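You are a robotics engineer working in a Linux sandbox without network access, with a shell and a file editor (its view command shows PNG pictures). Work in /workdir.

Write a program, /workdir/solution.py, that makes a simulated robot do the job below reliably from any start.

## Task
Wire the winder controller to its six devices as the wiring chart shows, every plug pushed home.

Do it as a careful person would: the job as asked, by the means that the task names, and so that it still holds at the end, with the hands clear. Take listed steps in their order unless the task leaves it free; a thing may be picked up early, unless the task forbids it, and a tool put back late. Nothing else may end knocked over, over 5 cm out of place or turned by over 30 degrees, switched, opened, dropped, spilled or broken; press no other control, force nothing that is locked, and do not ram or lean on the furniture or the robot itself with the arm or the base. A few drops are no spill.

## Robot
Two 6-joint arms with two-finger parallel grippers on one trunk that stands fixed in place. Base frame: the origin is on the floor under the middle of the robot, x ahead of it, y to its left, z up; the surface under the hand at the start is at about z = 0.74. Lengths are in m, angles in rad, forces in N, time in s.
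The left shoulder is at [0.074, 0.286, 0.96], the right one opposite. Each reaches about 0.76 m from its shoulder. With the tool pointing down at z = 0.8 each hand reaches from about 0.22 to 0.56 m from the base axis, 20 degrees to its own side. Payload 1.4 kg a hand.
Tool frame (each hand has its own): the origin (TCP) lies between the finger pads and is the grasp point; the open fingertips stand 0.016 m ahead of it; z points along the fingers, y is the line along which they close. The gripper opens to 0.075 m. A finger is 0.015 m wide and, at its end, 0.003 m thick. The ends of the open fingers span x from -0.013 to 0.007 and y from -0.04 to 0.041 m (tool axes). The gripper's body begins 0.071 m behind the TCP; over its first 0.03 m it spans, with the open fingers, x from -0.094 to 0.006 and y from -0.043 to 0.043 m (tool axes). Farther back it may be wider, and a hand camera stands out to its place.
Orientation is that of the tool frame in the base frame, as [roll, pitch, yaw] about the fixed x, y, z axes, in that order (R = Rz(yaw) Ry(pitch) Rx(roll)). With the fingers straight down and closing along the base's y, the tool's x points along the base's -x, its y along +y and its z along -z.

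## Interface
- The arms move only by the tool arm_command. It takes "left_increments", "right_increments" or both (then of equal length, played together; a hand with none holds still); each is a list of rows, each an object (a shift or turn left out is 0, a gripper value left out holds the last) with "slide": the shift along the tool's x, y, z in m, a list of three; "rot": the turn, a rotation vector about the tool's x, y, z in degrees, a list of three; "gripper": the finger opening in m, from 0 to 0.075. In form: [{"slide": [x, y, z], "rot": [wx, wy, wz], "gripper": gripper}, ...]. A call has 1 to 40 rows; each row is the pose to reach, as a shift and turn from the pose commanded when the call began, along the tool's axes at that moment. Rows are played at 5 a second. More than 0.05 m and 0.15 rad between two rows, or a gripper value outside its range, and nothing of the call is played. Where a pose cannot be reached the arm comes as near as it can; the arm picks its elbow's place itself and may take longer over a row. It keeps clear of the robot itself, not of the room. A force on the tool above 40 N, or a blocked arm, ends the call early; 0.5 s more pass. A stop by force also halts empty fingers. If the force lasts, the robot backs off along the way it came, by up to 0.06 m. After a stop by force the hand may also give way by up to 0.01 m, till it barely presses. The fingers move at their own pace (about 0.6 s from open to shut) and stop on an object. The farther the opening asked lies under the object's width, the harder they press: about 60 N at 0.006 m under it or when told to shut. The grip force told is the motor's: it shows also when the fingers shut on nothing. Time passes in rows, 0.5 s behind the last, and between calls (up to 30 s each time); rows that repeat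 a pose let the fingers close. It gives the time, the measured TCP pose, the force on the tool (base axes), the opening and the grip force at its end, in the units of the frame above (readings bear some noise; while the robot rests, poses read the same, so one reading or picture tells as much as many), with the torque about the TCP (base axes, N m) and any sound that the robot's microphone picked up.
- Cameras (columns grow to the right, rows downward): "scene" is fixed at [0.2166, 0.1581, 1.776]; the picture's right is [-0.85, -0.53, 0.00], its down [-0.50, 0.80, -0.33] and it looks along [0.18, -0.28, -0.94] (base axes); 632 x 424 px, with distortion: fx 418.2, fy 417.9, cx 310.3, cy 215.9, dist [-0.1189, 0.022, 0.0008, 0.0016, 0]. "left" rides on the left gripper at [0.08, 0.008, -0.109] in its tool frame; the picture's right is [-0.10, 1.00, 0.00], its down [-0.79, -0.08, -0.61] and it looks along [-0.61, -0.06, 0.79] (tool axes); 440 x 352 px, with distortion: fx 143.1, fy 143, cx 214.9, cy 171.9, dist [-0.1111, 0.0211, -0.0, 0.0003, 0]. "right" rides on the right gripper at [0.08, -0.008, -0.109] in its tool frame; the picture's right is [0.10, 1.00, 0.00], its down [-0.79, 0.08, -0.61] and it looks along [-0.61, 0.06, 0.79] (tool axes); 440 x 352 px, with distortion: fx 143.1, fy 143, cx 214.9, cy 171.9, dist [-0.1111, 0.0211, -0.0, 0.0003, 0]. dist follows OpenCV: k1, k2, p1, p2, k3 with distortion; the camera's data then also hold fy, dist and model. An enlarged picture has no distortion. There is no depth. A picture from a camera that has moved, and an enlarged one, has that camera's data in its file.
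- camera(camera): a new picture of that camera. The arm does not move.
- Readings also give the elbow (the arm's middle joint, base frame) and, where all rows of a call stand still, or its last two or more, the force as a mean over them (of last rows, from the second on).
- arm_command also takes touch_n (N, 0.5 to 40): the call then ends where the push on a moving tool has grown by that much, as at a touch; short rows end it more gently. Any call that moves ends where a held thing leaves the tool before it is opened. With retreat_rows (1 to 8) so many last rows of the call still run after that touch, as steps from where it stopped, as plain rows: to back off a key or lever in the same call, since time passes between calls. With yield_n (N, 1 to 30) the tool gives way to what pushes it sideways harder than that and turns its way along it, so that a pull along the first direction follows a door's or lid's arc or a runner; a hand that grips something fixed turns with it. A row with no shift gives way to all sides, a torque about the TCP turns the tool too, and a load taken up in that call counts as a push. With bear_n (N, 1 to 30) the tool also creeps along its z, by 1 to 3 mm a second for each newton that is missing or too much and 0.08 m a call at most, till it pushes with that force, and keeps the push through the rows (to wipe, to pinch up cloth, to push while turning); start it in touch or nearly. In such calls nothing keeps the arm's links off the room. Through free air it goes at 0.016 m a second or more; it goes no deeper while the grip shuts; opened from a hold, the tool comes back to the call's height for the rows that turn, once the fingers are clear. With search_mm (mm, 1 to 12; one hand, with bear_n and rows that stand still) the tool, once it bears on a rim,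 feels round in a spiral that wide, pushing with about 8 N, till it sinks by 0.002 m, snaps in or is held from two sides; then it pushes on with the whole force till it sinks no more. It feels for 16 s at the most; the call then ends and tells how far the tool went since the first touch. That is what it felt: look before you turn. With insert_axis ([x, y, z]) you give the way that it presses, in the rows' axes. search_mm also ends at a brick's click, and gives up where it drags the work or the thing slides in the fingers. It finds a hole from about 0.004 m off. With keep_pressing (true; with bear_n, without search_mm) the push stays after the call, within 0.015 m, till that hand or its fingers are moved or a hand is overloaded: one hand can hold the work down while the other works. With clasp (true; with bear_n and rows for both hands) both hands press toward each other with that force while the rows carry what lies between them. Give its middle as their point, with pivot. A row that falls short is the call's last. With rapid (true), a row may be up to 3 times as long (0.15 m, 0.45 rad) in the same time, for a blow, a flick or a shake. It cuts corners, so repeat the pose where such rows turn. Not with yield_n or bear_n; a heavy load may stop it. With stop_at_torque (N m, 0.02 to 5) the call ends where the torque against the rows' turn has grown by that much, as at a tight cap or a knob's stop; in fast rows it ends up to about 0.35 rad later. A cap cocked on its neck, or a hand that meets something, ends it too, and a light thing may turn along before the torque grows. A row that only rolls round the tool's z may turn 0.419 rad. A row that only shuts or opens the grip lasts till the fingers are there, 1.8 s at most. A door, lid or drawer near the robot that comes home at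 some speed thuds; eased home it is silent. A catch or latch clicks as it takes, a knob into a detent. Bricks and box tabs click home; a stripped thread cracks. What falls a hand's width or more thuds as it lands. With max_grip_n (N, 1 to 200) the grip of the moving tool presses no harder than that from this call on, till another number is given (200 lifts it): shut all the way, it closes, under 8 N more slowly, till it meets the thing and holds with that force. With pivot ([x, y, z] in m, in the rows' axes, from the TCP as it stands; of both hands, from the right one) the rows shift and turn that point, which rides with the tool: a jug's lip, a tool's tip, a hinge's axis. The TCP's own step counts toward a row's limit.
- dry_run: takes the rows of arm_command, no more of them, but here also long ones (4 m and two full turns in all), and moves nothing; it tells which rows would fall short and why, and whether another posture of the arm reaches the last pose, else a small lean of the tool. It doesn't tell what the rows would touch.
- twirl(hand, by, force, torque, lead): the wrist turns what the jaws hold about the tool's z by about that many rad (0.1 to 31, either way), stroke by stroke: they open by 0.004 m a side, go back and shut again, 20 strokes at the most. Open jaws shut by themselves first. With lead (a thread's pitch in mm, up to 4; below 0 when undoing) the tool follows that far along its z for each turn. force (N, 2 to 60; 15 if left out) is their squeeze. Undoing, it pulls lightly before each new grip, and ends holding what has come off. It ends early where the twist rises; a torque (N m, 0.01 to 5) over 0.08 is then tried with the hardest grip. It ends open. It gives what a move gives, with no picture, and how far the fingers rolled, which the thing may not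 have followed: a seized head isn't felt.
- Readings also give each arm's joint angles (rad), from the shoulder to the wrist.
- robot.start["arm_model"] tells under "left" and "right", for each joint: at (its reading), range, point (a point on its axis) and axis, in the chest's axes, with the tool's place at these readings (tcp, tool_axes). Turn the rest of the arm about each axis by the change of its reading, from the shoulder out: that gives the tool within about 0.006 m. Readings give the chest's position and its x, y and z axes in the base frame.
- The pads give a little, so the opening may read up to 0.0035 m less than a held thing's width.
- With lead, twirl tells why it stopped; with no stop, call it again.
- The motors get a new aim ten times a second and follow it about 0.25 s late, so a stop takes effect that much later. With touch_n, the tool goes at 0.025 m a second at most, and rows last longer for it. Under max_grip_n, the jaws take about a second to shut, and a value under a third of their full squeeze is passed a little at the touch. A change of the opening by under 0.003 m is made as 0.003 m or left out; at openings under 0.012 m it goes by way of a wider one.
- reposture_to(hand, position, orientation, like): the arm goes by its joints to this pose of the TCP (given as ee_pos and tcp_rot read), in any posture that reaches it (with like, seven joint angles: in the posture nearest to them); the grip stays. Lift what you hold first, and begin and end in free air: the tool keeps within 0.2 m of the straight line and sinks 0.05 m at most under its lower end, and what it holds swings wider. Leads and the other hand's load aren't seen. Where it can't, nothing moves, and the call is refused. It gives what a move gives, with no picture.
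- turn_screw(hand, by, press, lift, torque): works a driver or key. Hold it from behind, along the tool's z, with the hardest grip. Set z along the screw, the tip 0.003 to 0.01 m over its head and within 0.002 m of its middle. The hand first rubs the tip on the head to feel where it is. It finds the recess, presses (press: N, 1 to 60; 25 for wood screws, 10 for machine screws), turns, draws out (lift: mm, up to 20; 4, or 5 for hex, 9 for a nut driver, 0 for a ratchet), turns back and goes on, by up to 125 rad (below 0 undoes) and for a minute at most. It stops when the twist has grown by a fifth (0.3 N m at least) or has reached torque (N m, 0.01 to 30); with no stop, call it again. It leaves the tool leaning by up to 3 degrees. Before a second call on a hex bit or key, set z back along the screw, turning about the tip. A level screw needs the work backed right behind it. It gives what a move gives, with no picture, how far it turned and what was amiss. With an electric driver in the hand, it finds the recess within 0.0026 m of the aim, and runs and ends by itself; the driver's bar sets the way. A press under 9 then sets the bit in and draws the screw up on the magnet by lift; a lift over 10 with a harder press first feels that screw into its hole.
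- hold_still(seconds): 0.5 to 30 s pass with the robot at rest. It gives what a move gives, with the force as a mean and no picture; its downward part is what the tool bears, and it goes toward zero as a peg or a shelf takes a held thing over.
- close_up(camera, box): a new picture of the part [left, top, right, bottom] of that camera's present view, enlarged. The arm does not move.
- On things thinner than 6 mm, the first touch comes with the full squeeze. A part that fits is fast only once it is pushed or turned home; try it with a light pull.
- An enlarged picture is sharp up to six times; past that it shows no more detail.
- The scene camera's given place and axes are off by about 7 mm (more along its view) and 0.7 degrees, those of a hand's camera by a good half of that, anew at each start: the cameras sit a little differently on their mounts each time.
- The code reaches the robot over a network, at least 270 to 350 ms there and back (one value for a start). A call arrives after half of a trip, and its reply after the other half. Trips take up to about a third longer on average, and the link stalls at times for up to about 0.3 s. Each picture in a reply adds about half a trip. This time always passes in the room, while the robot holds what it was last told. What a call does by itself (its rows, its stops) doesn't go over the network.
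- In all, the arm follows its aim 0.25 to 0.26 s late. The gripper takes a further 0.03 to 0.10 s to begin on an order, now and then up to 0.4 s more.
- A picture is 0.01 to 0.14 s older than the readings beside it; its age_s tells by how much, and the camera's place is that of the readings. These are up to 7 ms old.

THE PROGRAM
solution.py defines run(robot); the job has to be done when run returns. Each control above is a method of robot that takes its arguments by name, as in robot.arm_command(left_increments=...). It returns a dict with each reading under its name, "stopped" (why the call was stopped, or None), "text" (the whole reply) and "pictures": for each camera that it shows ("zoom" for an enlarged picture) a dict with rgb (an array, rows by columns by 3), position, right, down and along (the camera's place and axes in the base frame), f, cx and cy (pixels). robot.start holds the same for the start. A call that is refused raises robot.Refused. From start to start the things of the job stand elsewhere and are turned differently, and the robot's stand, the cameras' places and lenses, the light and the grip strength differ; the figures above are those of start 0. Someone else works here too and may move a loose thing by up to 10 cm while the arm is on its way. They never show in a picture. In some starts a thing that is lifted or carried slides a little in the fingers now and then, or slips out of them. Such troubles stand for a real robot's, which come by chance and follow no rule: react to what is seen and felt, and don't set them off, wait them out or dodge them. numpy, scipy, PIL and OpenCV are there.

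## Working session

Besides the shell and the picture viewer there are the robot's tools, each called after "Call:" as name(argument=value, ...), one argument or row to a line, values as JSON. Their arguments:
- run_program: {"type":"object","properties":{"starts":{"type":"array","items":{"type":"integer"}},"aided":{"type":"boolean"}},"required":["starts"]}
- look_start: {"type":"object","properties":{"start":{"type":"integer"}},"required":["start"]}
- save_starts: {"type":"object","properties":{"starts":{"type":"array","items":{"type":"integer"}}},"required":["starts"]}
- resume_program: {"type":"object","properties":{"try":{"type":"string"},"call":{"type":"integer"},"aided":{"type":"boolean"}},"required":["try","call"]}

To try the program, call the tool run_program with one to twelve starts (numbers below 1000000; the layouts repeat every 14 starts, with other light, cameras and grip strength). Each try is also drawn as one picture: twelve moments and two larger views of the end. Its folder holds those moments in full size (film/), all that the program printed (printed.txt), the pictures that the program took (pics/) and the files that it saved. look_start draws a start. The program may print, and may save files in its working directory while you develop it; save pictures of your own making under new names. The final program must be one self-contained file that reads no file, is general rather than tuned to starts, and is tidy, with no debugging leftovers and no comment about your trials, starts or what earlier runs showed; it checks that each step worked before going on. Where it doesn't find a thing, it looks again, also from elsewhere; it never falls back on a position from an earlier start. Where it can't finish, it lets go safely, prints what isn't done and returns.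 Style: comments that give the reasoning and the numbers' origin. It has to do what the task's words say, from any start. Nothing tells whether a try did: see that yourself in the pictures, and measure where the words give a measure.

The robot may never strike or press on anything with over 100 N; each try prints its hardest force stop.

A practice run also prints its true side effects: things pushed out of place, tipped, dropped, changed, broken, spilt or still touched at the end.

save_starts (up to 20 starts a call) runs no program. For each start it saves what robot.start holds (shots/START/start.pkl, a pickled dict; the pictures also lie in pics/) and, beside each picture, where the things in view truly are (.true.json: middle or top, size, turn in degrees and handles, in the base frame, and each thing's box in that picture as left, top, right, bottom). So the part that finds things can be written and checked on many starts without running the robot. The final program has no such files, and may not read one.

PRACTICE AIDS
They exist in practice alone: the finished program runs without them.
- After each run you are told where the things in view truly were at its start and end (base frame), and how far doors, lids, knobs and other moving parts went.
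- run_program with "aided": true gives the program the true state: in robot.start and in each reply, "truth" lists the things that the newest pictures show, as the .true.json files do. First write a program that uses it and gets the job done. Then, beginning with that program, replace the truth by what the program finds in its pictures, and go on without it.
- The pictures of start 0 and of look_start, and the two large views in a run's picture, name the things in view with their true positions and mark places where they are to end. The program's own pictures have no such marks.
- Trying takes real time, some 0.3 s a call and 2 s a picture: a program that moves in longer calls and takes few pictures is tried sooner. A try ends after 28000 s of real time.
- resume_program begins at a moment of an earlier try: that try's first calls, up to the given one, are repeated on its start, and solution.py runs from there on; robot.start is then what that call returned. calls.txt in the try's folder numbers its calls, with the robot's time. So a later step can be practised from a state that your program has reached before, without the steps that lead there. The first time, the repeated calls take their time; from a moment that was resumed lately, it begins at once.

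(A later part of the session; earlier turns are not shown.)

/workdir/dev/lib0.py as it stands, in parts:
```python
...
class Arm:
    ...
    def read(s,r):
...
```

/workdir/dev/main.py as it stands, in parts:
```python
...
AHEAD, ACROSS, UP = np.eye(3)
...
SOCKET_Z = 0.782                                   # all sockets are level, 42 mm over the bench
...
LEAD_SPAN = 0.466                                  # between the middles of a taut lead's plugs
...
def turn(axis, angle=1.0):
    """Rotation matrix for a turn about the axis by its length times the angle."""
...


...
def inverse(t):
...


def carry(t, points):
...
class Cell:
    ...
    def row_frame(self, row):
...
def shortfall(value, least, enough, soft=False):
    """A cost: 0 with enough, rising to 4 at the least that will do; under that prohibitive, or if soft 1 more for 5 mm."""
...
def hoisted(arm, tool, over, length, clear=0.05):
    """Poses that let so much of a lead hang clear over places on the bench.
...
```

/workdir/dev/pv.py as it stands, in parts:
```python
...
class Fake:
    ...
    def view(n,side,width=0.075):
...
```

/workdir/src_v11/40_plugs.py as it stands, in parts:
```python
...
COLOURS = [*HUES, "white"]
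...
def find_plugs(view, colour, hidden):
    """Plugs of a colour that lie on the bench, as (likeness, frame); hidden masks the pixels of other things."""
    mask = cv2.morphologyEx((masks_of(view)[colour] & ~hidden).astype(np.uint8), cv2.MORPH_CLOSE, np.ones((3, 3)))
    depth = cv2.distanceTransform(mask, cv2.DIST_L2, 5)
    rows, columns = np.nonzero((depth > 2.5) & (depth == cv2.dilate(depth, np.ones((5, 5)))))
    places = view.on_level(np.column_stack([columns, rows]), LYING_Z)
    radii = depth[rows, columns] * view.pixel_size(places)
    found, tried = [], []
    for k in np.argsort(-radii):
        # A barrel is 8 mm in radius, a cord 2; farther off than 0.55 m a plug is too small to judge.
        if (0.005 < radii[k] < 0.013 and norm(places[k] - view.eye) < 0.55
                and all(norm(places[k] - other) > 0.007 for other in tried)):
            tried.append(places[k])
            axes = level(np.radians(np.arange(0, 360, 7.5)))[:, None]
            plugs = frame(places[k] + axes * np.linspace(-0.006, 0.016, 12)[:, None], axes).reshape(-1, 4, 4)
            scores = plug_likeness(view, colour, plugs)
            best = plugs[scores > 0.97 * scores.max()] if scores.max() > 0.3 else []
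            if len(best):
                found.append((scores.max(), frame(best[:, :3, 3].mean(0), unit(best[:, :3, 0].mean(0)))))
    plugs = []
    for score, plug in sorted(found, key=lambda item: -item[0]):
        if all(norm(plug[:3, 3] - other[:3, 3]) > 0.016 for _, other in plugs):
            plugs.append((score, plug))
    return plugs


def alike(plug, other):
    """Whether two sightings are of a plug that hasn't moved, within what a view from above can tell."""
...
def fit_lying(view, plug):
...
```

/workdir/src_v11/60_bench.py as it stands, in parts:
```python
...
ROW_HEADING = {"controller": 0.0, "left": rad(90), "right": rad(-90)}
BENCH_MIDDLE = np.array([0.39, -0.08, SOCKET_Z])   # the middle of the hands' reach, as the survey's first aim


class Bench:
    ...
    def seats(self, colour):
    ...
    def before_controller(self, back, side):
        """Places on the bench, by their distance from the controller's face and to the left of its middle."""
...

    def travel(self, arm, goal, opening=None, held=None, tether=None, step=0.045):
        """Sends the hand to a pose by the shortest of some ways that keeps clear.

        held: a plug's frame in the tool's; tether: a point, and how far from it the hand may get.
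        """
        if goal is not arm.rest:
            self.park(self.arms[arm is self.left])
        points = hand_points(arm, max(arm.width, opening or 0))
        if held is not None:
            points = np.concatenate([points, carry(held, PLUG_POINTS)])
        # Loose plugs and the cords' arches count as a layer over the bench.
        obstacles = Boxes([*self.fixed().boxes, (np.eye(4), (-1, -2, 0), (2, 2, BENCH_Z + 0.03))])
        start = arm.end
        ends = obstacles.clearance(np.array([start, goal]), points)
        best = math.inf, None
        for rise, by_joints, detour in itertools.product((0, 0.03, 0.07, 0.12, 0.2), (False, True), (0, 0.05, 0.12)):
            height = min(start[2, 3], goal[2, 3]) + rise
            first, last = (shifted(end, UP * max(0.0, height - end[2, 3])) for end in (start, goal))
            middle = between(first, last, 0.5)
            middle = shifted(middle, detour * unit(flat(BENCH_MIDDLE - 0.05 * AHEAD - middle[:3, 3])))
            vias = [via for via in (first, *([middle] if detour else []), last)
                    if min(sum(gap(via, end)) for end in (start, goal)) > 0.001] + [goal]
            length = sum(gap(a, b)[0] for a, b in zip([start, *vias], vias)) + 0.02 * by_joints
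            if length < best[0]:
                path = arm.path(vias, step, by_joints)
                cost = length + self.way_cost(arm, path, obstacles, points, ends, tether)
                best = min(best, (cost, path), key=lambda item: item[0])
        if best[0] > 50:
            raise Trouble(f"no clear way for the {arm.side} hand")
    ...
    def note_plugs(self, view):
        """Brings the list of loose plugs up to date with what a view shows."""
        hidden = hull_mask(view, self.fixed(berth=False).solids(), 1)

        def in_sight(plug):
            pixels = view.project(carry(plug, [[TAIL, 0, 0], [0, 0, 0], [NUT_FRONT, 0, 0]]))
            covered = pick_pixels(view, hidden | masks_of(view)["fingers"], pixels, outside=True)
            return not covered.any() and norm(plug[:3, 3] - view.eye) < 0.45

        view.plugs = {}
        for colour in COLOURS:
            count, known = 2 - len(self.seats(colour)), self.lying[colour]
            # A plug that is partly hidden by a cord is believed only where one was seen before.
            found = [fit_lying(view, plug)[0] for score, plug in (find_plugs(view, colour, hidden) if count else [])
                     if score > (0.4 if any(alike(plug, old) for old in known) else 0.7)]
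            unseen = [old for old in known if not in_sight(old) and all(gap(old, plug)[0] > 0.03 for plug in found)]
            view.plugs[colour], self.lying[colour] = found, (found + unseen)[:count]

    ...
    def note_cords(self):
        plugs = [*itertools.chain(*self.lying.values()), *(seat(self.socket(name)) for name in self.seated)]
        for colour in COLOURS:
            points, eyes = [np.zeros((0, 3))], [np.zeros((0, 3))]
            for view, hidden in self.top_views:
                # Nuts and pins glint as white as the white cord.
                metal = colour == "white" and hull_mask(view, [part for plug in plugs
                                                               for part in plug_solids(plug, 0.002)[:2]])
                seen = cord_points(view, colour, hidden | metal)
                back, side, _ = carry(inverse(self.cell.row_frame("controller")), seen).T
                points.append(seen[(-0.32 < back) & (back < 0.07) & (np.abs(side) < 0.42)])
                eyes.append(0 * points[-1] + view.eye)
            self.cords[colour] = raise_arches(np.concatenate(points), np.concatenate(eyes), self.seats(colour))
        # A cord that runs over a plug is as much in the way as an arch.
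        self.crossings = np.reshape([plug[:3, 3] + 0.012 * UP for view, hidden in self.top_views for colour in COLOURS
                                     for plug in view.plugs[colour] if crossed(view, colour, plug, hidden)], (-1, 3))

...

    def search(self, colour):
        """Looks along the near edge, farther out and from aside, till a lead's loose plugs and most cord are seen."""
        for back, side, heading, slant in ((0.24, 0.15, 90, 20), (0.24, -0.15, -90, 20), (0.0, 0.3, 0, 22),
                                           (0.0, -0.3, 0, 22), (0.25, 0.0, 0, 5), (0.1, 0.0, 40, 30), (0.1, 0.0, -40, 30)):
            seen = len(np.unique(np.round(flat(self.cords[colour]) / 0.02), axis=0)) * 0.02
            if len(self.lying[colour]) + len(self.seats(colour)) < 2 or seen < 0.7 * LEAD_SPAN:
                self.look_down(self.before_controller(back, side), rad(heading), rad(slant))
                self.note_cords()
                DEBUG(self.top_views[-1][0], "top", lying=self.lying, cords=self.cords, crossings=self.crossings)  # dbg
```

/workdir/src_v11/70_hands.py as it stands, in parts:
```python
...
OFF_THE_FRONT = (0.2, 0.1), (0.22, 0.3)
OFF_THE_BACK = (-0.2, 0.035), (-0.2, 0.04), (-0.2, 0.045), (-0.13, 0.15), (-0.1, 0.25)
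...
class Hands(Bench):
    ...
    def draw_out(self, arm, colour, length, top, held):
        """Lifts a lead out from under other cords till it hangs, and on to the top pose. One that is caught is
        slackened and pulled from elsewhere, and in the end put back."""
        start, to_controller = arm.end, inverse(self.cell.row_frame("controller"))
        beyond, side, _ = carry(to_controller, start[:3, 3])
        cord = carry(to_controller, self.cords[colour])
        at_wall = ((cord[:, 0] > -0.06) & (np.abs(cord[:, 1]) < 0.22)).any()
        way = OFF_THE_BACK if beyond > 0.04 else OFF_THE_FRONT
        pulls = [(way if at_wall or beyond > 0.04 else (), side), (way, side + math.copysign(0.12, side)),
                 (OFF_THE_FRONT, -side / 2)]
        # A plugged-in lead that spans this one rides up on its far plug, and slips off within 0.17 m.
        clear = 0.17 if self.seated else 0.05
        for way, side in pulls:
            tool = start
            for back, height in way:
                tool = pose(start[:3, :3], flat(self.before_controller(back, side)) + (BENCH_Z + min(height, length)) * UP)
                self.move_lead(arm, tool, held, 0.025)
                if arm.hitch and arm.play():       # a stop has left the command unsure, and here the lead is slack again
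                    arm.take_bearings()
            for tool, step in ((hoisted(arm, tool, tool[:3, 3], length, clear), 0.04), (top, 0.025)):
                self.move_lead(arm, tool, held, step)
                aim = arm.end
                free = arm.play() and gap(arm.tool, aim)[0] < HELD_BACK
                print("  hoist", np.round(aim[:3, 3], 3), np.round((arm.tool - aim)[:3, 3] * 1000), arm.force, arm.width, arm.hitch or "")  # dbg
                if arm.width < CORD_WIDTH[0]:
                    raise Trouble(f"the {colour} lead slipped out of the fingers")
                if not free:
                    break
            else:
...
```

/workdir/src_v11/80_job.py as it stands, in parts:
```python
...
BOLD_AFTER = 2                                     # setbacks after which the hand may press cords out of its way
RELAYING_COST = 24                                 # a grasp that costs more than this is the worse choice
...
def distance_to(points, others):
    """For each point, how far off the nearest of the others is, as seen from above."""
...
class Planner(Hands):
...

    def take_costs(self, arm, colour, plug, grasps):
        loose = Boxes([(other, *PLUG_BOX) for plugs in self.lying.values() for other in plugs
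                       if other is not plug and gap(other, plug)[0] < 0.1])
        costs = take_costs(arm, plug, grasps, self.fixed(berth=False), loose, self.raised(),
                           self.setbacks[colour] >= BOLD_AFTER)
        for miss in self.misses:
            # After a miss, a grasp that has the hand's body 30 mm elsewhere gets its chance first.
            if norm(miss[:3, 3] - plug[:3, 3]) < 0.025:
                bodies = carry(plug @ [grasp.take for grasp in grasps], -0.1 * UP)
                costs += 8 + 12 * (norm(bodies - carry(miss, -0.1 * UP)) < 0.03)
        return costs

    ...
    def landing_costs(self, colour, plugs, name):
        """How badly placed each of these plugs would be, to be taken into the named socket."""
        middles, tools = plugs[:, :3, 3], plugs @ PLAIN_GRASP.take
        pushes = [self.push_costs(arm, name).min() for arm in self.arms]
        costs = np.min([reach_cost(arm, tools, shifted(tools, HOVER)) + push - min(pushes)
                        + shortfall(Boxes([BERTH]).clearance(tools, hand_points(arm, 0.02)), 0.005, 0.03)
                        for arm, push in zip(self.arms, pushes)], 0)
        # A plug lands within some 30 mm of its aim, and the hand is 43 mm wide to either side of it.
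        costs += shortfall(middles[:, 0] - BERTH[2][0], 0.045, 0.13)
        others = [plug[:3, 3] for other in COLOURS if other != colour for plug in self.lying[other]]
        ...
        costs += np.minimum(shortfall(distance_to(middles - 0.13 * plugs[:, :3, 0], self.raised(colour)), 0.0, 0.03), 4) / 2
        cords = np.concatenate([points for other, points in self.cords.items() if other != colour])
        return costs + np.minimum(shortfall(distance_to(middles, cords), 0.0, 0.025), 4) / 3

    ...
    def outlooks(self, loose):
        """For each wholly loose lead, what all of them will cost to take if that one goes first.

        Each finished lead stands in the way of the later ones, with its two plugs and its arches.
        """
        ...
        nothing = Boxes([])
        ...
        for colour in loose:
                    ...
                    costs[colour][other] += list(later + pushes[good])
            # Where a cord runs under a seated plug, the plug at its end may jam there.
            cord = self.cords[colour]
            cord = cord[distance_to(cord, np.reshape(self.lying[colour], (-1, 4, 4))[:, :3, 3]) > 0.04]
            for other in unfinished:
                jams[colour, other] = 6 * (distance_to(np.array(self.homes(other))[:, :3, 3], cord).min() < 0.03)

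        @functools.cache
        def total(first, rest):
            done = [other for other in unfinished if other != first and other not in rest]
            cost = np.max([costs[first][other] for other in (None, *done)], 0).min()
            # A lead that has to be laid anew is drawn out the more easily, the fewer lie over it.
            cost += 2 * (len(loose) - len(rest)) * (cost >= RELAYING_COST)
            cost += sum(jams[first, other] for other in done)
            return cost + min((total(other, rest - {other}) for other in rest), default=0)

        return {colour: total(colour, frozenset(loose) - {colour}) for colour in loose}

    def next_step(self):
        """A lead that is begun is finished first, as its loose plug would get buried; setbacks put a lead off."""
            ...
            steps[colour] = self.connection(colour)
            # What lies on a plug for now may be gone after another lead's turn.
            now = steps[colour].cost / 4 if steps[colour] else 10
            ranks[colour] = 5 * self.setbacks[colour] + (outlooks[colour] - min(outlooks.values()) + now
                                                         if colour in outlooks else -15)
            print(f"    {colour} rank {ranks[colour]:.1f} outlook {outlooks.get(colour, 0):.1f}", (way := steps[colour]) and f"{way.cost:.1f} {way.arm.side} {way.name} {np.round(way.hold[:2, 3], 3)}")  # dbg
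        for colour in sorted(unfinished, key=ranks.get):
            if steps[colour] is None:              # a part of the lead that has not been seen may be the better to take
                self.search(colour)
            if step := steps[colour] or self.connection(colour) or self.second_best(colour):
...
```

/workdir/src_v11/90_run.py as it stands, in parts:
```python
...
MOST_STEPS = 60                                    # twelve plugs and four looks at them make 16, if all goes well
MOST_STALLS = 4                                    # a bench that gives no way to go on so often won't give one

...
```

```bash
cd /workdir; python - <<'EOF'
import re
def sub(f,a,b):
    s=open(f).read(); assert s.count(a)==1,(f,a,s.count(a)); open(f,'w').write(s.replace(a,b))
B='src/60_bench.py'; H='src/70_hands.py'; P='src/80_job.py'; R='src/90_run.py'
sub(B,'''BENCH_MIDDLE = np.array([0.39, -0.08, SOCKET_Z])   # the middle of the hands' reach, as the survey's first aim
''','''BENCH_MIDDLE = np.array([0.39, -0.08, SOCKET_Z])   # the middle of the hands' reach, as the survey's first aim
BENCH_DEPTH = 0.31                                 # from the controller's face to the light trim of the bench's near edge
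''')
sub(B,'''    def travel(self, arm, goal''','''    def back_and_side(self, points):
        """The other way round: those two distances of given places."""
        return (carry(inverse(self.cell.row_frame("controller")), points)[..., :2] * [-1, 1]).T

    def travel(self, arm, goal''')
sub(B,'''                back, side, _ = carry(inverse(self.cell.row_frame("controller")), seen).T
                points.append(seen[(-0.32 < back) & (back < 0.07) & (np.abs(side) < 0.42)])
''','''                back, side = self.back_and_side(seen)
                points.append(seen[(-0.07 < back) & (back < BENCH_DEPTH) & (np.abs(side) < 0.42)])
''')
sub(B,'''        view.plugs = {}
        for colour in COLOURS:
            count, known = 2 - len(self.seats(colour)), self.lying[colour]
            # A plug that is partly hidden by a cord is believed only where one was seen before.
            found = [fit_lying(view, plug)[0] for score, plug in (find_plugs(view, colour, hidden) if count else [])
                     if score > (0.4 if any(alike(plug, old) for old in known) else 0.7)]
''','''        view.plugs, view.sightings = {}, {}
        for colour in COLOURS:
            count, known = 2 - len(self.seats(colour)), self.lying[colour]
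            view.sightings[colour] = find_plugs(view, colour, hidden) if count else []
            # A plug that is partly hidden by a cord is believed only where one was seen before.
            found = [fit_lying(view, plug)[0] for score, plug in view.sightings[colour]
                     if score > 0.7 or any(alike(plug, old) for old in known)]
''')
sub('src/40_plugs.py','''            best = plugs[scores > 0.97 * scores.max()] if scores.max() > 0.3 else []
            if len(best):
                found.append(''','''            if scores.max() > 0.4:
                best = plugs[scores > 0.97 * scores.max()]
                found.append(''')
sub(B,'''    def search(self, colour):
        """Looks along the near edge, farther out and from aside, till a lead's loose plugs and most cord are seen."""
''','''    def search(self, colour, bold):
        """Looks along the near edge, farther out and from aside, till a lead's loose plugs and most cord are seen.
        If no plug is seen plainly, a bold search makes do with the likeliest of the partly hidden ones."""
''')
s=open(B).read().rstrip('\n')+'''
        sightings = [sighting for view, _ in self.top_views for sighting in view.sightings[colour]]
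        if bold and sightings and not self.lying[colour]:
            self.lying[colour] = [max(sightings, key=lambda sighting: sighting[0])[1]]
'''
open(B,'w').write(s)
sub(P,'self.search(colour)','self.search(colour, self.setbacks[colour] >= BOLD_AFTER)')
sub(R,'MOST_STALLS = 4 ','MOST_STALLS = 6 ')
sub(H,'''        start, to_controller = arm.end, inverse(self.cell.row_frame("controller"))
        beyond, side, _ = carry(to_controller, start[:3, 3])
        cord = carry(to_controller, self.cords[colour])
        at_wall = ((cord[:, 0] > -0.06) & (np.abs(cord[:, 1]) < 0.22)).any()
        way = OFF_THE_BACK if beyond > 0.04 else OFF_THE_FRONT
        pulls = [(way if at_wall or beyond > 0.04 else (), side), (way, side + math.copysign(0.12, side)),
                 (OFF_THE_FRONT, -side / 2)]
''','''        start = arm.end
        backs, sides = self.back_and_side(self.cords[colour])
        at_wall = ((backs < 0.06) & (np.abs(sides) < 0.22)).any()
        back, side = self.back_and_side(start[:3, 3])
        behind = back < -0.04
        way = OFF_THE_BACK if behind else OFF_THE_FRONT
        pulls = [(way if at_wall or behind else (), side), (way, side + math.copysign(0.12, side)),
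                 (OFF_THE_FRONT, -side / 2)]
''')
sub(H,'''            for tool, step in ((hoisted(arm, tool, tool[:3, 3], length, clear), 0.04), (top, 0.025)):
''','''            # It hangs well inside the bench's edge, where it would stay on the bench if it slipped.
            over = self.before_controller(min(self.back_and_side(tool[:3, 3])[0], BENCH_DEPTH - 0.11), side)
            for tool, step in ((hoisted(arm, tool, over, length, clear), 0.04), (top, 0.025)):
''')
sub(P,'''    def take_costs(self, arm, colour, plug, grasps):
''','''    def on_the_brink(self, colour):
        """The points of a wholly loose lead that lie so near the bench's edge that it is easily brushed off."""
        points = self.cords[colour]
        return points[(self.back_and_side(points)[0] > BENCH_DEPTH - 0.05) & (not self.seats(colour))]

    def take_costs(self, arm, colour, plug, grasps):
''')
sub(P,'''        cords = np.concatenate([points for other, points in self.cords.items() if other != colour])
        return costs +''','''        brink = np.concatenate([self.on_the_brink(other) for other in COLOURS if other != colour])
        costs += np.minimum(2 * shortfall(distance_to(middles, brink), 0.03, 0.09), 12)
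        cords = np.concatenate([points for other, points in self.cords.items() if other != colour])
        return costs +''')
sub(P,'''        """For each wholly loose lead, what all of them will cost to take if that one goes first.
''','''        """For each wholly loose lead, what all of them will cost to take if that one goes first, and its own part of that.
''')
sub(P,'''            # Where a cord runs under a seated plug, the plug at its end may jam there.
            cord = self.cords[colour]
            cord = cord[distance_to(cord, np.reshape(self.lying[colour], (-1, 4, 4))[:, :3, 3]) > 0.04]
''','''            # Where a cord runs under a seated plug, the plug at its end may jam there. Along a wall the cord
            # is out of sight, so it is also taken to run on straight behind each plug.
            lying = np.reshape(self.lying[colour], (-1, 1, 4, 4))
            straight = carry(lying, -np.arange(0, LEAD_SPAN / 2, 0.01)[:, None] * AHEAD).reshape(-1, 3)
            cord = np.concatenate([self.cords[colour], straight])
            cord = cord[distance_to(cord, lying[:, 0, :3, 3]) > 0.04]
''')
sub(P,'''        @functools.cache
        def total(first, rest):
            done = [other for other in unfinished if other != first and other not in rest]
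            cost = np.max([costs[first][other] for other in (None, *done)], 0).min()
            # A lead that has to be laid anew is drawn out the more easily, the fewer lie over it.
            cost += 2 * (len(loose) - len(rest)) * (cost >= RELAYING_COST)
            cost += sum(jams[first, other] for other in done)
            return cost + min((total(other, rest - {other}) for other in rest), default=0)

        return {colour: total(colour, frozenset(loose) - {colour}) for colour in loose}
''','''        @functools.cache
        def total(first, rest):
            done = [other for other in unfinished if other != first and other not in rest]
            own = np.max([costs[first][other] for other in (None, *done)], 0).min()
            # A lead that has to be laid anew is drawn out the more easily, the fewer lie over it,
            # and one on the brink is the safer, the sooner it is gone from there.
            waiting = 2 * (own >= RELAYING_COST) + 1.5 * (len(self.on_the_brink(first)) > 5)
            cost = own + waiting * (len(loose) - len(rest)) + sum(jams[first, other] for other in done)
            return cost + min((total(other, rest - {other})[0] for other in rest), default=0), own

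        return {colour: total(colour, frozenset(loose) - {colour}) for colour in loose}
''')
sub(P,'''            # What lies on a plug for now may be gone after another lead's turn.
            now = steps[colour].cost / 4 if steps[colour] else 10
            ranks[colour] = 5 * self.setbacks[colour] + (outlooks[colour] - min(outlooks.values()) + now
                                                         if colour in outlooks else -15)
            print(f"    {colour} rank {ranks[colour]:.1f} outlook {outlooks.get(colour, 0):.1f}", ''','''            ranks[colour] = 5 * self.setbacks[colour] - 15
            if colour in outlooks:
                # What makes a lead dearer than its outlook, as a cord on its plug does, may be gone after another's turn.
                total, own = outlooks[colour]
                now = steps[colour].cost if steps[colour] else RELAYING_COST + 16
                ranks[colour] += 15 + total - min(outlooks.values())[0] + max(0.0, now - own) / 4
            print(f"    {colour} rank {ranks[colour]:.1f} outlook {np.round(outlooks.get(colour, 0), 1)}", ''')
EOF
sh dev/build.sh; cd dev; (time python t88.py 0 1 2 3 4 5 6 > /tmp/n1.txt) 2>/tmp/e1.txt & (python t88.py 7 8 9 10 11 12 13 > /tmp/n2.txt); wait; cat /tmp/n1.txt /tmp/n2.txt /tmp/e1.txt
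```

```text
0 blue 7r | white 5r | purple 14r | red 1r | orange 11r | yellow 31r    edge {'red': 0.044, 'orange': 0.067, 'white': 0.001}
1 blue 7r | white 1r | yellow 14r | purple 9r | red 2r | orange 10r    edge {'red': 0.046, 'orange': 0.081, 'white': 0.002}
2 blue 1r | purple 10r | white 7r | red 1r | orange 9r | yellow 18r    edge {'red': 0.055}
3 blue* 6r | yellow 12l | purple 10r | white 7r | red 3r | orange 12r    edge {'red': 0.039}
4 blue 2r | white 2r | purple 20l | red 1r | orange 11r | yellow 18l    edge {'red': 0.029, 'white': 0.0}
5 blue 6r | white 2r | purple 13r | red 3r | yellow 12l | orange 12r    edge {'red': 0.029, 'orange': 0.07}
6 blue 1r | orange 6r | purple 5r | red 7r | white 2r | yellow 18r    edge {'red': 0.031, 'orange': 0.028}
7 blue 2r | red 3r | purple 12r | white 3r | orange 11r | yellow 20r    edge {'red': 0.031}
8 white 6r | blue 7r | red 1r | orange 10r | purple 14r | yellow 26r    edge {'red': 0.032, 'orange': 0.085, 'white': 0.001}
9 blue 6r | purple 7r | white 1r | orange 8r | yellow 12r | NONE    edge {'red': 0.025, 'orange': 0.067}
10 white 1r | red 1r | orange 7r | purple 11r | yellow 14r | NONE    edge {'red': 0.041, 'white': 0.001}
11 red 2r | blue 5r | white 2r | yellow 14l | purple 18r | orange 10r    edge {'red': 0.035, 'orange': 0.094, 'white': 0.0}
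12 blue 3r | red 5r | white 1r | orange 12r | purple 14r | yellow 18r    edge {'red': 0.05, 'orange': 0.099}
13 blue 2r | white 1r | purple 17r | red 1r | orange 10r | yellow 17r    edge {'red': 0.039, 'orange': 0.098}

real	0m58.398s
user	0m57.335s
sys	0m0.575s
```

```bash
cd /workdir/dev; python t88.py 9 -v | head -30 & python t88.py 10 -v > /tmp/v10.txt; wait; head -30 /tmp/v10.txt; ls ../runs/*start121 ../runs/031_start107 | head -40
```

```text
    red rank 11.2 outlook [56.3 24. ] None
    orange rank 10.6 outlook [58.9  0.8] 4.1 right ('left', 0) [0.227 0.203]
    yellow rank 10.0 outlook [57.8  1.2] 6.7 right ('left', 2) [ 0.31  -0.419]
    blue rank 0.4 outlook [49.1  4.3] 6.0 right ('right', 1) [ 0.405 -0.25 ]
    purple rank 1.4 outlook [49.1  0.2] 5.7 right ('left', 1) [0.392 0.051]
    white rank 12.1 outlook [60.8  0. ] 1.6 right ('right', 0) [ 0.4   -0.327]
 -> blue 6r
    red rank 6.4 outlook [37.7 24. ] None
    orange rank 5.6 outlook [39.4  1.2] 6.8 right ('left', 0) [0.227 0.203]
    yellow rank 4.5 outlook [37.9  1.2] 8.5 right ('left', 2) [0.278 0.051]
    purple rank 1.6 outlook [35.3  0.2] 6.6 right ('left', 1) [0.392 0.051]
    white rank 3.8 outlook [38.7  0. ] 1.6 right ('right', 0) [0.362 0.142]
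 -> purple 7r
    red rank 4.0 outlook [31.6 24. ] None
    orange rank 4.9 outlook [35.1  1.2] 6.8 right ('left', 0) [0.227 0.203]
    yellow rank 5.3 outlook [35.1  2.7] 10.0 right ('left', 2) [0.278 0.051]
    white rank 3.8 outlook [35.1  0.1] 1.2 right ('right', 0) [ 0.4   -0.327]
 -> white 1r
    red rank 4.0 outlook [31.4 24. ] None
    orange rank 5.1 outlook [34.9  1.2] 7.7 right ('left', 0) [0.227 0.203]
    yellow rank 5.8 outlook [34.9  2.7] 12.1 right ('left', 2) [0.278 0.051]
 -> orange 8r
    red rank 4.0 outlook [30.2 24. ] None
    yellow rank 5.8 outlook [33.7  2.7] 12.1 right ('left', 2) [0.278 0.051]
 -> yellow 12r
    red rank 4.0 outlook [27.5 24. ] None
    red rank 14.0 outlook [27.5 24. ] None
9 blue 6r | purple 7r | white 1r | orange 8r | yellow 12r | NONE    edge {'red': 0.025, 'orange': 0.067}
    red rank 0.9 outlook [39.2  0. ] 1.5 right ('right', 2) [0.26  0.134]
    orange rank 6.1 outlook [44.1  1.1] 3.6 right ('left', 0) [ 0.306 -0.346]
    yellow rank 8.3 outlook [45.3  2.1] 8.7 right ('left', 2) [ 0.324 -0.42 ]
    blue rank 4.0 outlook [38.7 24. ] None
    purple rank 6.3 outlook [43.7  0.6] 5.8 right ('left', 1) [ 0.393 -0.387]
    white rank 0.8 outlook [39.2  0. ] 1.3 right ('right', 0) [0.372 0.087]
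 -> white 1r
    red rank 0.8 outlook [34.7  0. ] 1.3 right ('right', 2) [0.26  0.134]
    orange rank 4.6 outlook [38.1  1.1] 3.9 right ('left', 0) [ 0.306 -0.346]
    yellow rank 6.4 outlook [38.8  2.1] 9.0 right ('left', 2) [ 0.324 -0.42 ]
    blue rank 4.0 outlook [34.2 24. ] None
    purple rank 5.1 outlook [37.7  0.6] 7.0 right ('left', 1) [ 0.393 -0.387]
 -> red 1r
    orange rank 3.6 outlook [33.2  1.1] 7.4 right ('left', 0) [0.312 0.119]
    yellow rank 5.5 outlook [33.8  2.1] 13.4 right ('left', 2) [0.32  0.045]
    blue rank 4.0 outlook [31.2 24. ] None
    purple rank 4.6 outlook [33.2  0.6] 11.0 right ('left', 1) [ 0.393 -0.387]
 -> orange 7r
    yellow rank 5.4 outlook [32.7  2.1] 13.3 right ('left', 2) [0.32  0.045]
    blue rank 4.0 outlook [30. 24.] None
    purple rank 4.6 outlook [32.   0.6] 11.0 right ('left', 1) [ 0.393 -0.387]
 -> purple 11r
    yellow rank 4.1 outlook [30.7  2.7] 14.0 right ('left', 2) [ 0.324 -0.42 ]
    blue rank 4.0 outlook [29.4 24. ] None
 -> yellow 14r
    blue rank 4.0 outlook [26. 24.] None
    blue rank 14.0 outlook [26. 24.] None
10 white 1r | red 1r | orange 7r | purple 11r | yellow 14r | NONE    edge {'red': 0.041, 'white': 0.001}
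../runs/031_start107:
calls.pkl
calls.txt
end.ck
film
film.png
log.txt
pics
printed.txt
s0.ck
s1.ck
s2.ck
s3.ck
s4.ck
s5.ck
s6.ck
s7.ck
solution.py
views.pkl

../runs/034_start121:
calls.pkl
calls.txt
end.ck
film
film.png
log.txt
pics
printed.txt
s0.ck
s1.ck
s10.ck
s11.ck
s12.ck
s13.ck
s14.ck
s15.ck
s16.ck
s2.ck
s3.ck
```

```bash
cd /workdir; awk 'length>124{print FILENAME": "FNR": "length}' dev/final.py; grep -n "dbg\|DEBUG\|STATE(\|CHECKPOINT" dev/final.py | head; python - <<'EOF'
import ast,re,collections
s=open('/workdir/dev/final.py').read(); t=ast.parse(s)
names=collections.Counter(re.findall(r'[A-Za-z_]\w*',s))
for n in ast.walk(t):
    if isinstance(n,(ast.FunctionDef,ast.ClassDef)) and names[n.name]<2: print('unused def',n.name)
    if isinstance(n,ast.Name) and isinstance(n.ctx,ast.Store) and names[n.id]<2: print('unused var',n.id,n.lineno)
    if isinstance(n,(ast.Import,ast.ImportFrom)):
        for a in n.names:
            if names[a.asname or a.name]<2: print('unused import',a.name)
print(len(s.splitlines()))
EOF
cat src/20_arm.py; diff dev/final_A.py dev/final.py | wc -l
```

```text
2328
# ---- The arms ----------------------------------------------------------------------------
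# How far (rad) friction lets each motor trail its command, from slow strokes to and fro.
JOINT_LAG = np.array([0.004, 0.013, 0.010, 0.008, 0.008, 0.008])
# The joints' stiffness (N m a rad): the torque told in a push, over how far each then trails its command.
STIFFNESS = np.array([80, 80, 80, 15, 10, 10])
# How far a joint trails its motor, from pictures of the same pose; gravity takes up the play of the others.
GEAR_PLAY = np.array([0.0025, 0.0005, 0.0, 0.0, 0.0015, 0.001])
# What the readings miss, with its usual size and spread: each joint's offset (rad) and sag (rad per m of lever),
# then the turn (rad) and shift (m) of the shoulder's seat, and of the camera's.
USUAL_ERROR = np.r_[np.zeros(6), 0, 0.028, 0.025, 0.08, 0.08, 0, 0, -0.02, 0, np.zeros(9)]
ERROR_SPREAD = np.r_[0.01, 0.012, 0.02, 0.04, 0.04, 0.06, 1e-3, 0.015, 0.03, 0.035, 0.08, 1e-3,
                     0.007, 0.007, 1e-3, 0.01, 0.01, 0.006, [0.005] * 3, [0.004] * 3]


def finger_sections(opening):
    """Corners of the fingers' sections in the tool frame: finger, section, corner, xyz."""
    return np.array([[[[x, side * (opening / 2 + y), z] for x in (front, rear) for y in (0, thick)]
                      for z, front, rear, thick in FINGER] for side in (1, -1)])


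def finger_apexes(opening):
    """The corners of the two fingertips that the hand camera sees."""
    return np.array([[FINGER[0, 2], side * (opening + APEX_SPREAD) / 2, FINGER[0, 0]] for side in (1, -1)])


class Arm:
    """One arm. Poses given to it and by it are true ones: the readings with the calibration applied."""

    def __init__(self, robot, side):
        self.robot, self.side = robot, side
        self.sign = 1 if side == "left" else -1
        self.chain = Chain(robot.start, side)
        self.note(robot.start)
        self.take_error(USUAL_ERROR)
        self.lens = View(robot.start["pictures"][side])
        self.mount = inverse(self.reading) @ self.lens.camera
        self.command = self.reading.copy()         # rows count from the commanded pose, so it is tracked
        self.going = np.zeros(6)                   # which way each joint moved last, -1 to 1
        # Raised beside the trunk, the hand is out of the other's way.
        self.rest = pose(tool_axes(self.sign * rad(30), 0.0), [0.25, self.sign * 0.46, 1.0])
        # Each call costs nearly a second, so rows (command, opening) wait till a reading or a picture is needed.
        self.waiting, self.aim = [], None
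        self.parked, self.heard, self.hitch = False, "", None

    def take_error(self, error):
        self.error, self.offsets, self.sag = error, error[:6], error[6:12]
        shoulder = self.chain.point[0]
        self.base_error = pose(turn(error[12:15]), shoulder - turn(error[12:15]) @ shoulder + error[15:18])
        self.mount_error = pose(turn(error[18:21]), error[21:])

    def note(self, reply):
        side = self.side
        self.reply = reply
        self.reading = pose(Rotation.from_euler("xyz", reply[side + "_tcp_rot"]).as_matrix(), reply[side + "_ee_pos"])
        self.joints = np.array(reply[side + "_joint angles"])[Chain.JOINTS]
        self.force = np.array(reply[side + "_wrist_force"])
        self.width = reply[side + "_gripper_width"]

    def nudge(self, joints, change):
        """What a small change of the joint angles does to a pose in the base frame."""
        return self.chain.forward(joints + change) @ inverse(self.chain.forward(joints))

    def corrected(self, stated, joints, going, levers):
        return self.base_error @ self.nudge(joints, self.offsets - GEAR_PLAY * going - self.sag * levers) @ stated

    @property
    def tool(self):
        return self.corrected(self.reading, self.joints, self.going, self.chain.levers(self.joints))

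    @property
    def camera_in_tool(self):
        return self.mount @ self.mount_error

    def solve(self, tool):
        """The motors' angles for a true pose."""
        joints = self.chain.solve(inverse(self.base_error) @ tool)[0] - self.offsets
        return joints + self.sag * self.chain.levers(joints + self.sag * self.chain.levers(joints))

    def reached(self, joints):
        """The true pose for the motors' angles."""
        return self.base_error @ self.chain.forward(joints + self.offsets - self.sag * self.chain.levers(joints))

    def room(self, tool):
        """How far (rad) the tightest joint is from its limit at a true pose; below 0: no reach."""
        joints, bend = self.chain.solve(inverse(self.base_error) @ tool)
        low, high = self.chain.limits.T + self.offsets
        # An elbow that is nearly straight cannot push along the arm, so it counts as a limit too.
        return np.minimum(np.minimum(joints - low, high - joints).min(-1), bend - 0.25)

    def winding(self, joints, point, force):
        """How far the motors must aim past these angles for a point of the tool to push with a force.

        A command that merely lies beyond the touch would tip the soft wrist by half a degree a newton.
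        """
        places = carry(self.chain.forward(joints[..., None, :] + 1e-5 * np.eye(7, 6)), point)
        return dot(places[..., :6, :] - places[..., 6:, :], force[..., None, :]) / 1e-5 / STIFFNESS

    @property
    def end(self):
        """Where the hand will be once the waiting rows are played."""
        return self.reached(self.aim) if self.waiting else self.tool

    @property
    def last_command(self):
        return self.waiting[-1][0] if self.waiting else self.command

    def path(self, tools, step, by_joints=False):
        """The motors' angles, a row each, through true poses on straight lines or by the joints."""
        rows = []
        for start, goal in zip([self.end, *tools], tools):
            distance, angle = gap(start, goal)
            count = max(1, math.ceil(max(distance / step, angle / 0.125)))
            rows.append(np.linspace(self.solve(start), self.solve(goal), count + 1)[1:] if by_joints
                        else self.solve(between(start, goal, np.arange(1, count + 1) / count)))
        return np.concatenate(rows)

    def add(self, path, opening=None, winding=0.0):
        """Adds a path to the waiting rows, leading each joint by its friction's lag and its play."""
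        self.parked, self.aim = False, self.solve(self.end)
        for aim, more in zip(path, np.broadcast_to(winding, path.shape)):
            change, self.aim = aim - self.aim, aim
            # A joint that is to move by 3 mrad or more must be led by the whole lag.
            self.going = np.clip(self.going + change / 0.0015, -1, 1)
            command = self.chain.forward(np.clip(aim + self.going * (JOINT_LAG + GEAR_PLAY) + more, *self.chain.limits.T))
            distance, angle = gap(self.last_command, command)
            # A row may be 0.05 m and 0.15 rad. Big joints that go faster than that set the arm swinging.
            count = max(1, math.ceil(max(distance / 0.049, angle / 0.147, np.abs(change[:3]).max() / 0.15)))
            self.waiting += [(row, opening) for row in between(self.last_command, command, np.arange(1, count + 1) / count)]

    def follow(self, tools, opening=None, step=0.03):
        self.add(self.path(tools, step), opening)

    def grip(self, opening):
        """A row that only works the fingers lasts till they are there."""
        self.aim = self.solve(self.end)
        self.waiting.append((self.last_command, opening))

    def play(self):
        """Plays the waiting rows, 40 to a call; tells whether all of them were played."""
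        waiting, self.waiting, self.heard = self.waiting, [], ""
        for first in range(0, len(waiting), 40):
            rows = []
            for command, opening in waiting[first:first + 40]:
                step = inverse(self.command) @ command
                rows.append({"slide": step[:3, 3].tolist(), "rot": np.degrees(turn_vector(step[:3, :3])).tolist(),
                             **({} if opening is None else {"gripper": opening})})
            self.note(self.robot.arm_command(**{self.side + "_increments": rows}))
            self.command = command
            self.heard += str(self.reply.get("heard", ""))
            self.hitch = (self.reply["stopped"]
                          or next((self.reply[key] for key in self.reply if "out of reach" in key), None))
            if self.hitch:                         # the robot's command is then where the hand has got to
                self.going, self.command = np.zeros(6), self.reading.copy()
                return False
        return True

    def arrive(self):
        """Plays rows that are to end in free air."""
        if self.waiting and not self.play():
            raise Trouble(f"the {self.side} hand was stopped on its way: {self.hitch}")

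    def take_bearings(self, share=1.0):
        """In free air the command is the reading plus the lag. Taking it so makes up for what the motors sag."""
        self.command = self.nudge(self.joints, share * self.going * JOINT_LAG) @ self.reading

    def look(self, point, zoom):
        """An enlarged picture round a point given in the base frame."""
        self.arrive()
        self.lens.camera = self.tool @ self.camera_in_tool
        size = np.array(self.lens.rgb.shape[1::-1], float)
        half = size / zoom / 2
        middle = np.clip(self.lens.project(point), half, size - half)
        for _ in range(5):
            reply = self.robot.close_up(camera=self.side, box=[float(v) for v in (*(middle - half), *(middle + half))])
            view, before = View(reply["pictures"]["zoom"]), self.reading
            self.reading = view.camera @ inverse(self.mount)
            # An arm at rest creeps by 2 mm at the most. One that still swings is some degrees off its readings.
            if gap(before, self.reading)[0] < 0.0025:
                break
        view.arm, view.width = self, self.width
        view.state = view.camera, self.joints, self.going, self.chain.levers(self.joints)
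        self.place(view)
        self.take_bearings(0.75)                   # by now the joints have crept up by a quarter of their lag
        return view

    def place(self, view):
        """Gives a view of this arm the camera's and the tool's true poses, by the present calibration."""
        view.camera = self.corrected(*view.state) @ self.mount_error
        view.tool = view.camera @ inverse(self.camera_in_tool)

    def viewpoint(self, point, heading, slant, distance, most=60):
        """A tool pose that has the point in the part of the picture that the fingers leave free.

        The camera looks at it along the heading, slanted from the vertical. The free part reaches from
        19 degrees behind the fingers' direction to 33 ahead of it. Other headings and slants are tried in turn.
        """
        options = [(abs(swing) + abs(more) + abs(ahead - 12) / 2, swing, more, ahead)
                   for swing in range(-60, 61, 15) for more in (-10, 0, 10, 20) for ahead in (2, 12, 20)
                   if abs(swing) <= most]
        for _, swing, more, ahead in sorted(options):
            way, angle = heading + rad(swing), slant + rad(more)
            eye = point + distance * (math.cos(angle) * UP - math.sin(angle) * level(way))
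            axes = tool_axes(way, angle - rad(ahead))
            tool = pose(axes, eye - axes @ self.mount[:3, 3])
            if self.room(tool) > 0.1 and tool[2, 3] > BENCH_Z + 0.125:
                return tool
        return None


160
```

```bash
cd /workdir; cp dev/final.py dev/final_B.py; cp dev/final.py solution.py; python -c "import solution"; rm -rf __pycache__
```

```text
(no output)
```

Call:
run_program(
  starts=[116,135,122,139],
)

```text
start 116: the program ran to its end; ended at 584 s after 209 calls; force stops 0; side effects: none; picture: runs/042_start116/film.png
truly, at the start (base frame, m): orange lead middle [0.364, -0.027, 0.743]; orange plug middle [0.358, 0.207, 0.748], turned 1.0 degrees; orange plug middle [0.368, -0.261, 0.748], turned -179.0 degrees; purple lead middle [0.567, -0.045, 0.743]; purple plug middle [0.572, 0.189, 0.748], turned -1.0 degrees; purple plug middle [0.558, -0.279, 0.749], turned 178.0 degrees; yellow lead middle [0.392, -0.119, 0.743]; yellow plug middle [0.383, 0.115, 0.748], turned 2.0 degrees; yellow plug middle [0.4, -0.353, 0.748], turned -178.0 degrees; red lead middle [0.314, -0.155, 0.743]; red plug middle [0.281, 0.077, 0.748], turned 8.0 degrees; red plug middle [0.347, -0.386, 0.748], turned -172.0 degrees; blue lead middle [0.556, -0.156, 0.743]; blue plug middle [0.549, 0.076, 0.748], turned -1.0 degrees; blue plug middle [0.57, -0.389, 0.748], turned -177.0 degrees; white lead middle [0.444, -0.066, 0.743]
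truly, at the end (base frame, m): orange lead middle [0.373, 0.043, 0.76]; orange plug middle [0.335, 0.224, 0.782], turned 0.0 degrees; orange plug middle [0.554, -0.01, 0.782], turned -90.0 degrees; purple lead middle [0.411, 0.029, 0.758]; purple plug middle [0.425, 0.224, 0.782], turned 0.0 degrees; purple plug middle [0.554, -0.07, 0.782], turned -90.0 degrees; yellow lead middle [0.486, 0.059, 0.77]; yellow plug middle [0.515, 0.224, 0.782], turned 0.0 degrees; yellow plug middle [0.554, 0.05, 0.782], turned -90.0 degrees; red lead middle [0.379, -0.258, 0.76]; red plug middle [0.554, -0.25, 0.782], turned -90.0 degrees; red plug middle [0.335, -0.424, 0.782], turned -180.0 degrees; blue lead middle [0.421, -0.24, 0.756]; blue plug middle [0.554, -0.19, 0.782], turned -90.0 degrees; blue plug middle [0.425, -0.424, 0.782], turned -180.0 degrees; white lead middle [0.458, -0.235, 0.76]
The yellow lead goes from controller socket 1 to left socket 3
The orange lead goes from controller socket 2 to left socket 1
The purple lead goes from controller socket 3 to left socket 2
The white lead goes from controller socket 4 to right socket 1
The blue lead goes from controller socket 5 to right socket 2
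The red lead goes from controller socket 6 to right socket 3
Connection of the blue lead by the right hand
Connection of the blue lead by the right hand
Connection of the white lead by the right hand
Connection of the white lead by the right hand
Connection of the purple lead by the left hand
Connection of the purple lead by the left hand
Connection of the red lead by the right hand
Connection of the red lead by the right hand
Connection of the orange lead by the right hand
Connection of the orange lead by the right hand
Connection of the yellow lead by the right hand
Connection of the yellow lead by the left hand
All twelve plugs are home.

start 135: the program ran to its end; ended at 768 s after 279 calls; force stops 0; side effects: none; picture: runs/042_start135/film.png
truly, at the start (base frame, m): orange lead middle [0.242, -0.023, 0.743]; orange plug middle [0.217, 0.21, 0.748], turned 6.0 degrees; orange plug middle [0.266, -0.255, 0.748], turned -174.0 degrees; purple lead middle [0.42, -0.168, 0.744]; purple plug middle [0.384, 0.058, 0.748], turned -5.0 degrees; purple plug middle [0.464, -0.393, 0.748], turned -178.0 degrees; yellow lead middle [0.287, -0.176, 0.743]; yellow plug middle [0.269, 0.057, 0.748], turned 4.0 degrees; yellow plug middle [0.304, -0.41, 0.748], turned -176.0 degrees; red lead middle [0.177, -0.106, 0.743]; red plug middle [0.176, 0.128, 0.748], turned 0.0 degrees; red plug middle [0.177, -0.34, 0.748], turned -180.0 degrees; blue lead middle [0.443, -0.011, 0.743]; blue plug middle [0.478, 0.22, 0.748], turned -8.0 degrees; blue plug middle [0.401, -0.241, 0.748], turned 170.0 degrees; white lead middle [0.373, -0.084, 0.743]
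truly, at the end (base frame, m): orange lead middle [0.277, 0.039, 0.76]; orange plug middle [0.235, 0.224, 0.782], turned 0.0 degrees; orange plug middle [0.454, -0.01, 0.782], turned -90.0 degrees; purple lead middle [0.312, 0.027, 0.758]; purple plug middle [0.325, 0.224, 0.782], turned -1.0 degrees; purple plug middle [0.454, -0.07, 0.782], turned -89.0 degrees; yellow lead middle [0.339, 0.087, 0.763]; yellow plug middle [0.415, 0.224, 0.782], turned 0.0 degrees; yellow plug middle [0.454, 0.05, 0.782], turned -90.0 degrees; red lead middle [0.283, -0.27, 0.77]; red plug middle [0.235, -0.424, 0.782], turned 179.0 degrees; red plug middle [0.454, -0.25, 0.782], turned 90.0 degrees; blue lead middle [0.312, -0.241, 0.759]; blue plug middle [0.454, -0.19, 0.782], turned -90.0 degrees; blue plug middle [0.325, -0.424, 0.782], turned -180.0 degrees; white lead middle [0.358, -0.234, 0.76]
The yellow lead goes from controller socket 1 to left socket 3
The orange lead goes from controller socket 2 to left socket 1
The purple lead goes from controller socket 3 to left socket 2
The white lead goes from controller socket 4 to right socket 1
The blue lead goes from controller socket 5 to right socket 2
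The red lead goes from controller socket 6 to right socket 3
Connection of the blue lead by the right hand
Connection of the blue lead by the right hand
Connection of the purple lead by the right hand
Connection of the purple lead by the right hand
Connection of the white lead by the right hand
Connection of the white lead by the right hand
Relaying of the red lead by the right hand
Connection of the orange lead by the right hand
Connection of the orange lead by the right hand
Connection of the red lead by the right hand
Connection of the red lead by the right hand
Connection of the red lead by the right hand
Connection of the yellow lead by the right hand
Connection of the yellow lead by the right hand
Connection of the yellow lead by the right hand
All twelve plugs are home.

start 122: the program ran to its end; ended at 756 s after 282 calls; force stops 0; side effects: none; picture: runs/042_start122/film.png
truly, at the start (base frame, m): orange lead middle [0.313, -0.107, 0.743]; orange plug middle [0.313, 0.127, 0.748], turned 0.0 degrees; orange plug middle [0.312, -0.341, 0.748], turned 180.0 degrees; purple lead middle [0.416, -0.151, 0.744]; purple plug middle [0.432, 0.08, 0.748], turned 11.0 degrees; purple plug middle [0.4, -0.382, 0.748], turned -169.0 degrees; yellow lead middle [0.326, -0.182, 0.743]; yellow plug middle [0.321, 0.052, 0.748], turned 1.0 degrees; yellow plug middle [0.33, -0.416, 0.748], turned -179.0 degrees; red lead middle [0.252, -0.093, 0.743]; red plug middle [0.26, 0.141, 0.748], turned -2.0 degrees; red plug middle [0.242, -0.326, 0.748], turned 178.0 degrees; blue lead middle [0.595, 0.0, 0.744]; blue plug middle [0.582, 0.234, 0.749], turned 8.0 degrees; white lead middle [0.408, -0.133, 0.743]; white plug middle [0.372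, 0.095, 0.748], turned 0.0 degrees
truly, at the end (base frame, m): orange lead middle [0.323, 0.043, 0.76]; orange plug middle [0.285, 0.224, 0.782], turned 0.0 degrees; orange plug middle [0.504, -0.01, 0.782], turned -90.0 degrees; purple lead middle [0.361, 0.026, 0.76]; purple plug middle [0.375, 0.224, 0.782], turned 0.0 degrees; purple plug middle [0.504, -0.07, 0.782], turned -90.0 degrees; yellow lead middle [0.396, 0.083, 0.761]; yellow plug middle [0.504, 0.05, 0.782], turned -90.0 degrees; yellow plug middle [0.465, 0.224, 0.782], turned 0.0 degrees; red lead middle [0.328, -0.258, 0.759]; red plug middle [0.285, -0.424, 0.782], turned -180.0 degrees; red plug middle [0.504, -0.25, 0.782], turned -91.0 degrees; blue lead middle [0.345, -0.272, 0.762]; blue plug middle [0.375, -0.424, 0.782], turned 179.0 degrees; blue plug middle [0.504, -0.19, 0.782], turned -83.0 degrees; white lead middle [0.405, -0.236, 0.767]
The yellow lead goes from controller socket 1 to left socket 3
The orange lead goes from controller socket 2 to left socket 1
The purple lead goes from controller socket 3 to left socket 2
The white lead goes from controller socket 4 to right socket 1
The blue lead goes from controller socket 5 to right socket 2
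The red lead goes from controller socket 6 to right socket 3
Connection of the red lead by the right hand
Connection of the red lead by the right hand
Connection of the orange lead by the right hand
Trouble: the orange lead slipped out of the fingers
Relaying of the blue lead by the left hand
Connection of the blue lead by the right hand
Connection of the blue lead by the right hand
Connection of the purple lead by the right hand
Connection of the purple lead by the right hand
Connection of the white lead by the right hand
Connection of the white lead by the right hand
Trouble: the white plug did not go home
Connection of the white lead by the right hand
Connection of the yellow lead by the right hand
Trouble: the yellow lead slipped out of the fingers
Connection of the orange lead by the right hand
Connection of the orange lead by the right hand
Connection of the yellow lead by the right hand
Connection of the yellow lead by the left hand
All twelve plugs are home.

start 139: the program ran to its end; ended at 1045 s after 364 calls; force stops 1, the hardest at 46 N; side effects: none; picture: runs/042_start139/film.png
truly, at the start (base frame, m): orange lead middle [0.264, -0.052, 0.743]; orange plug middle [0.252, 0.182, 0.748], turned 3.0 degrees; orange plug middle [0.276, -0.285, 0.748], turned -177.0 degrees; purple lead middle [0.467, -0.056, 0.743]; purple plug middle [0.48, 0.178, 0.748], turned -6.0 degrees; purple plug middle [0.428, -0.283, 0.749], turned 155.0 degrees; yellow lead middle [0.287, -0.124, 0.743]; yellow plug middle [0.274, 0.109, 0.748], turned 3.0 degrees; yellow plug middle [0.3, -0.358, 0.748], turned -177.0 degrees; red lead middle [0.207, -0.097, 0.743]; red plug middle [0.186, 0.136, 0.748], turned 5.0 degrees; red plug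 middle [0.228, -0.33, 0.748], turned -175.0 degrees; blue lead middle [0.447, -0.175, 0.743]; blue plug middle [0.422, 0.058, 0.748], turned 6.0 degrees; blue plug middle [0.468, -0.407, 0.748], turned -176.0 degrees; white lead middle [0.374, -0.139, 0.743]
truly, at the end (base frame, m): orange lead middle [0.273, 0.043, 0.758]; orange plug middle [0.235, 0.224, 0.782], turned 0.0 degrees; orange plug middle [0.454, -0.01, 0.782], turned -90.0 degrees; purple lead middle [0.31, 0.031, 0.767]; purple plug middle [0.325, 0.224, 0.782], turned -180.0 degrees; purple plug middle [0.454, -0.07, 0.782], turned 89.0 degrees; yellow lead middle [0.339, 0.091, 0.761]; yellow plug middle [0.415, 0.224, 0.782], turned 0.0 degrees; yellow plug middle [0.454, 0.05, 0.782], turned -90.0 degrees; red lead middle [0.279, -0.258, 0.759]; red plug middle [0.453, -0.25, 0.782], turned -91.0 degrees; red plug middle [0.235, -0.424, 0.782], turned -180.0 degrees; blue lead middle [0.353, -0.225, 0.761]; blue plug middle [0.453, -0.191, 0.781], turned -88.0 degrees; blue plug middle [0.325, -0.424, 0.783], turned 179.0 degrees; white lead middle [0.358, -0.234, 0.757]
The yellow lead goes from controller socket 1 to left socket 3
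The orange lead goes from controller socket 2 to left socket 1
The purple lead goes from controller socket 3 to left socket 2
The white lead goes from controller socket 4 to right socket 1
The blue lead goes from controller socket 5 to right socket 2
The red lead goes from controller socket 6 to right socket 3
Connection of the blue lead by the right hand
Connection of the blue lead by the right hand
Trouble: the blue plug cannot be pushed home as it is held
Connection of the blue lead by the right hand
Connection of the white lead by the right hand
Connection of the white lead by the right hand
Connection of the red lead by the right hand
Connection of the red lead by the right hand
Connection of the purple lead by the right hand
Trouble: the purple plug cannot be pushed home as it is held
Connection of the orange lead by the right hand
Connection of the orange lead by the left hand
Trouble: the fingers were held up
Connection of the orange lead by the right hand
Connection of the orange lead by the right hand
Connection of the yellow lead by the right hand
Connection of the yellow lead by the left hand
Connection of the yellow lead by the left hand
Connection of the purple lead by the right hand
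Connection of the purple lead by the right hand
Connection of the purple lead by the right hand
Connection of the purple lead by the right hand
Trouble: the purple lead does not reach its socket
Trouble: the right hand was stopped on its way: stopped in row 6 (right hand): the force on the tool passed its limit at 46 N (the readings are from after the stop); the commanded pose is now the measured one
Connection of the purple lead by the left hand
Connection of the purple lead by the left hand
Trouble: the left hand was stopped on its way: row 14 (row 14: the arm would meet the robot's body; short by 0.009 m and 0.017 rad)
Connection of the purple lead by the left hand
All twelve plugs are home.
```

```bash
cd /workdir; cmp solution.py dev/final_B.py && echo same; ls runs/042_start116 runs/042_start116/film
```

```text
same
runs/042_start116:
calls.txt
film
film.png
pics
printed.txt
solution.py

runs/042_start116/film:
00_0s.png
01_28s.png
02_52s.png
03_86s.png
04_121s.png
05_155s.png
06_192s.png
07_250s.png
08_324s.png
09_412s.png
10_495s.png
11_584s.png
```

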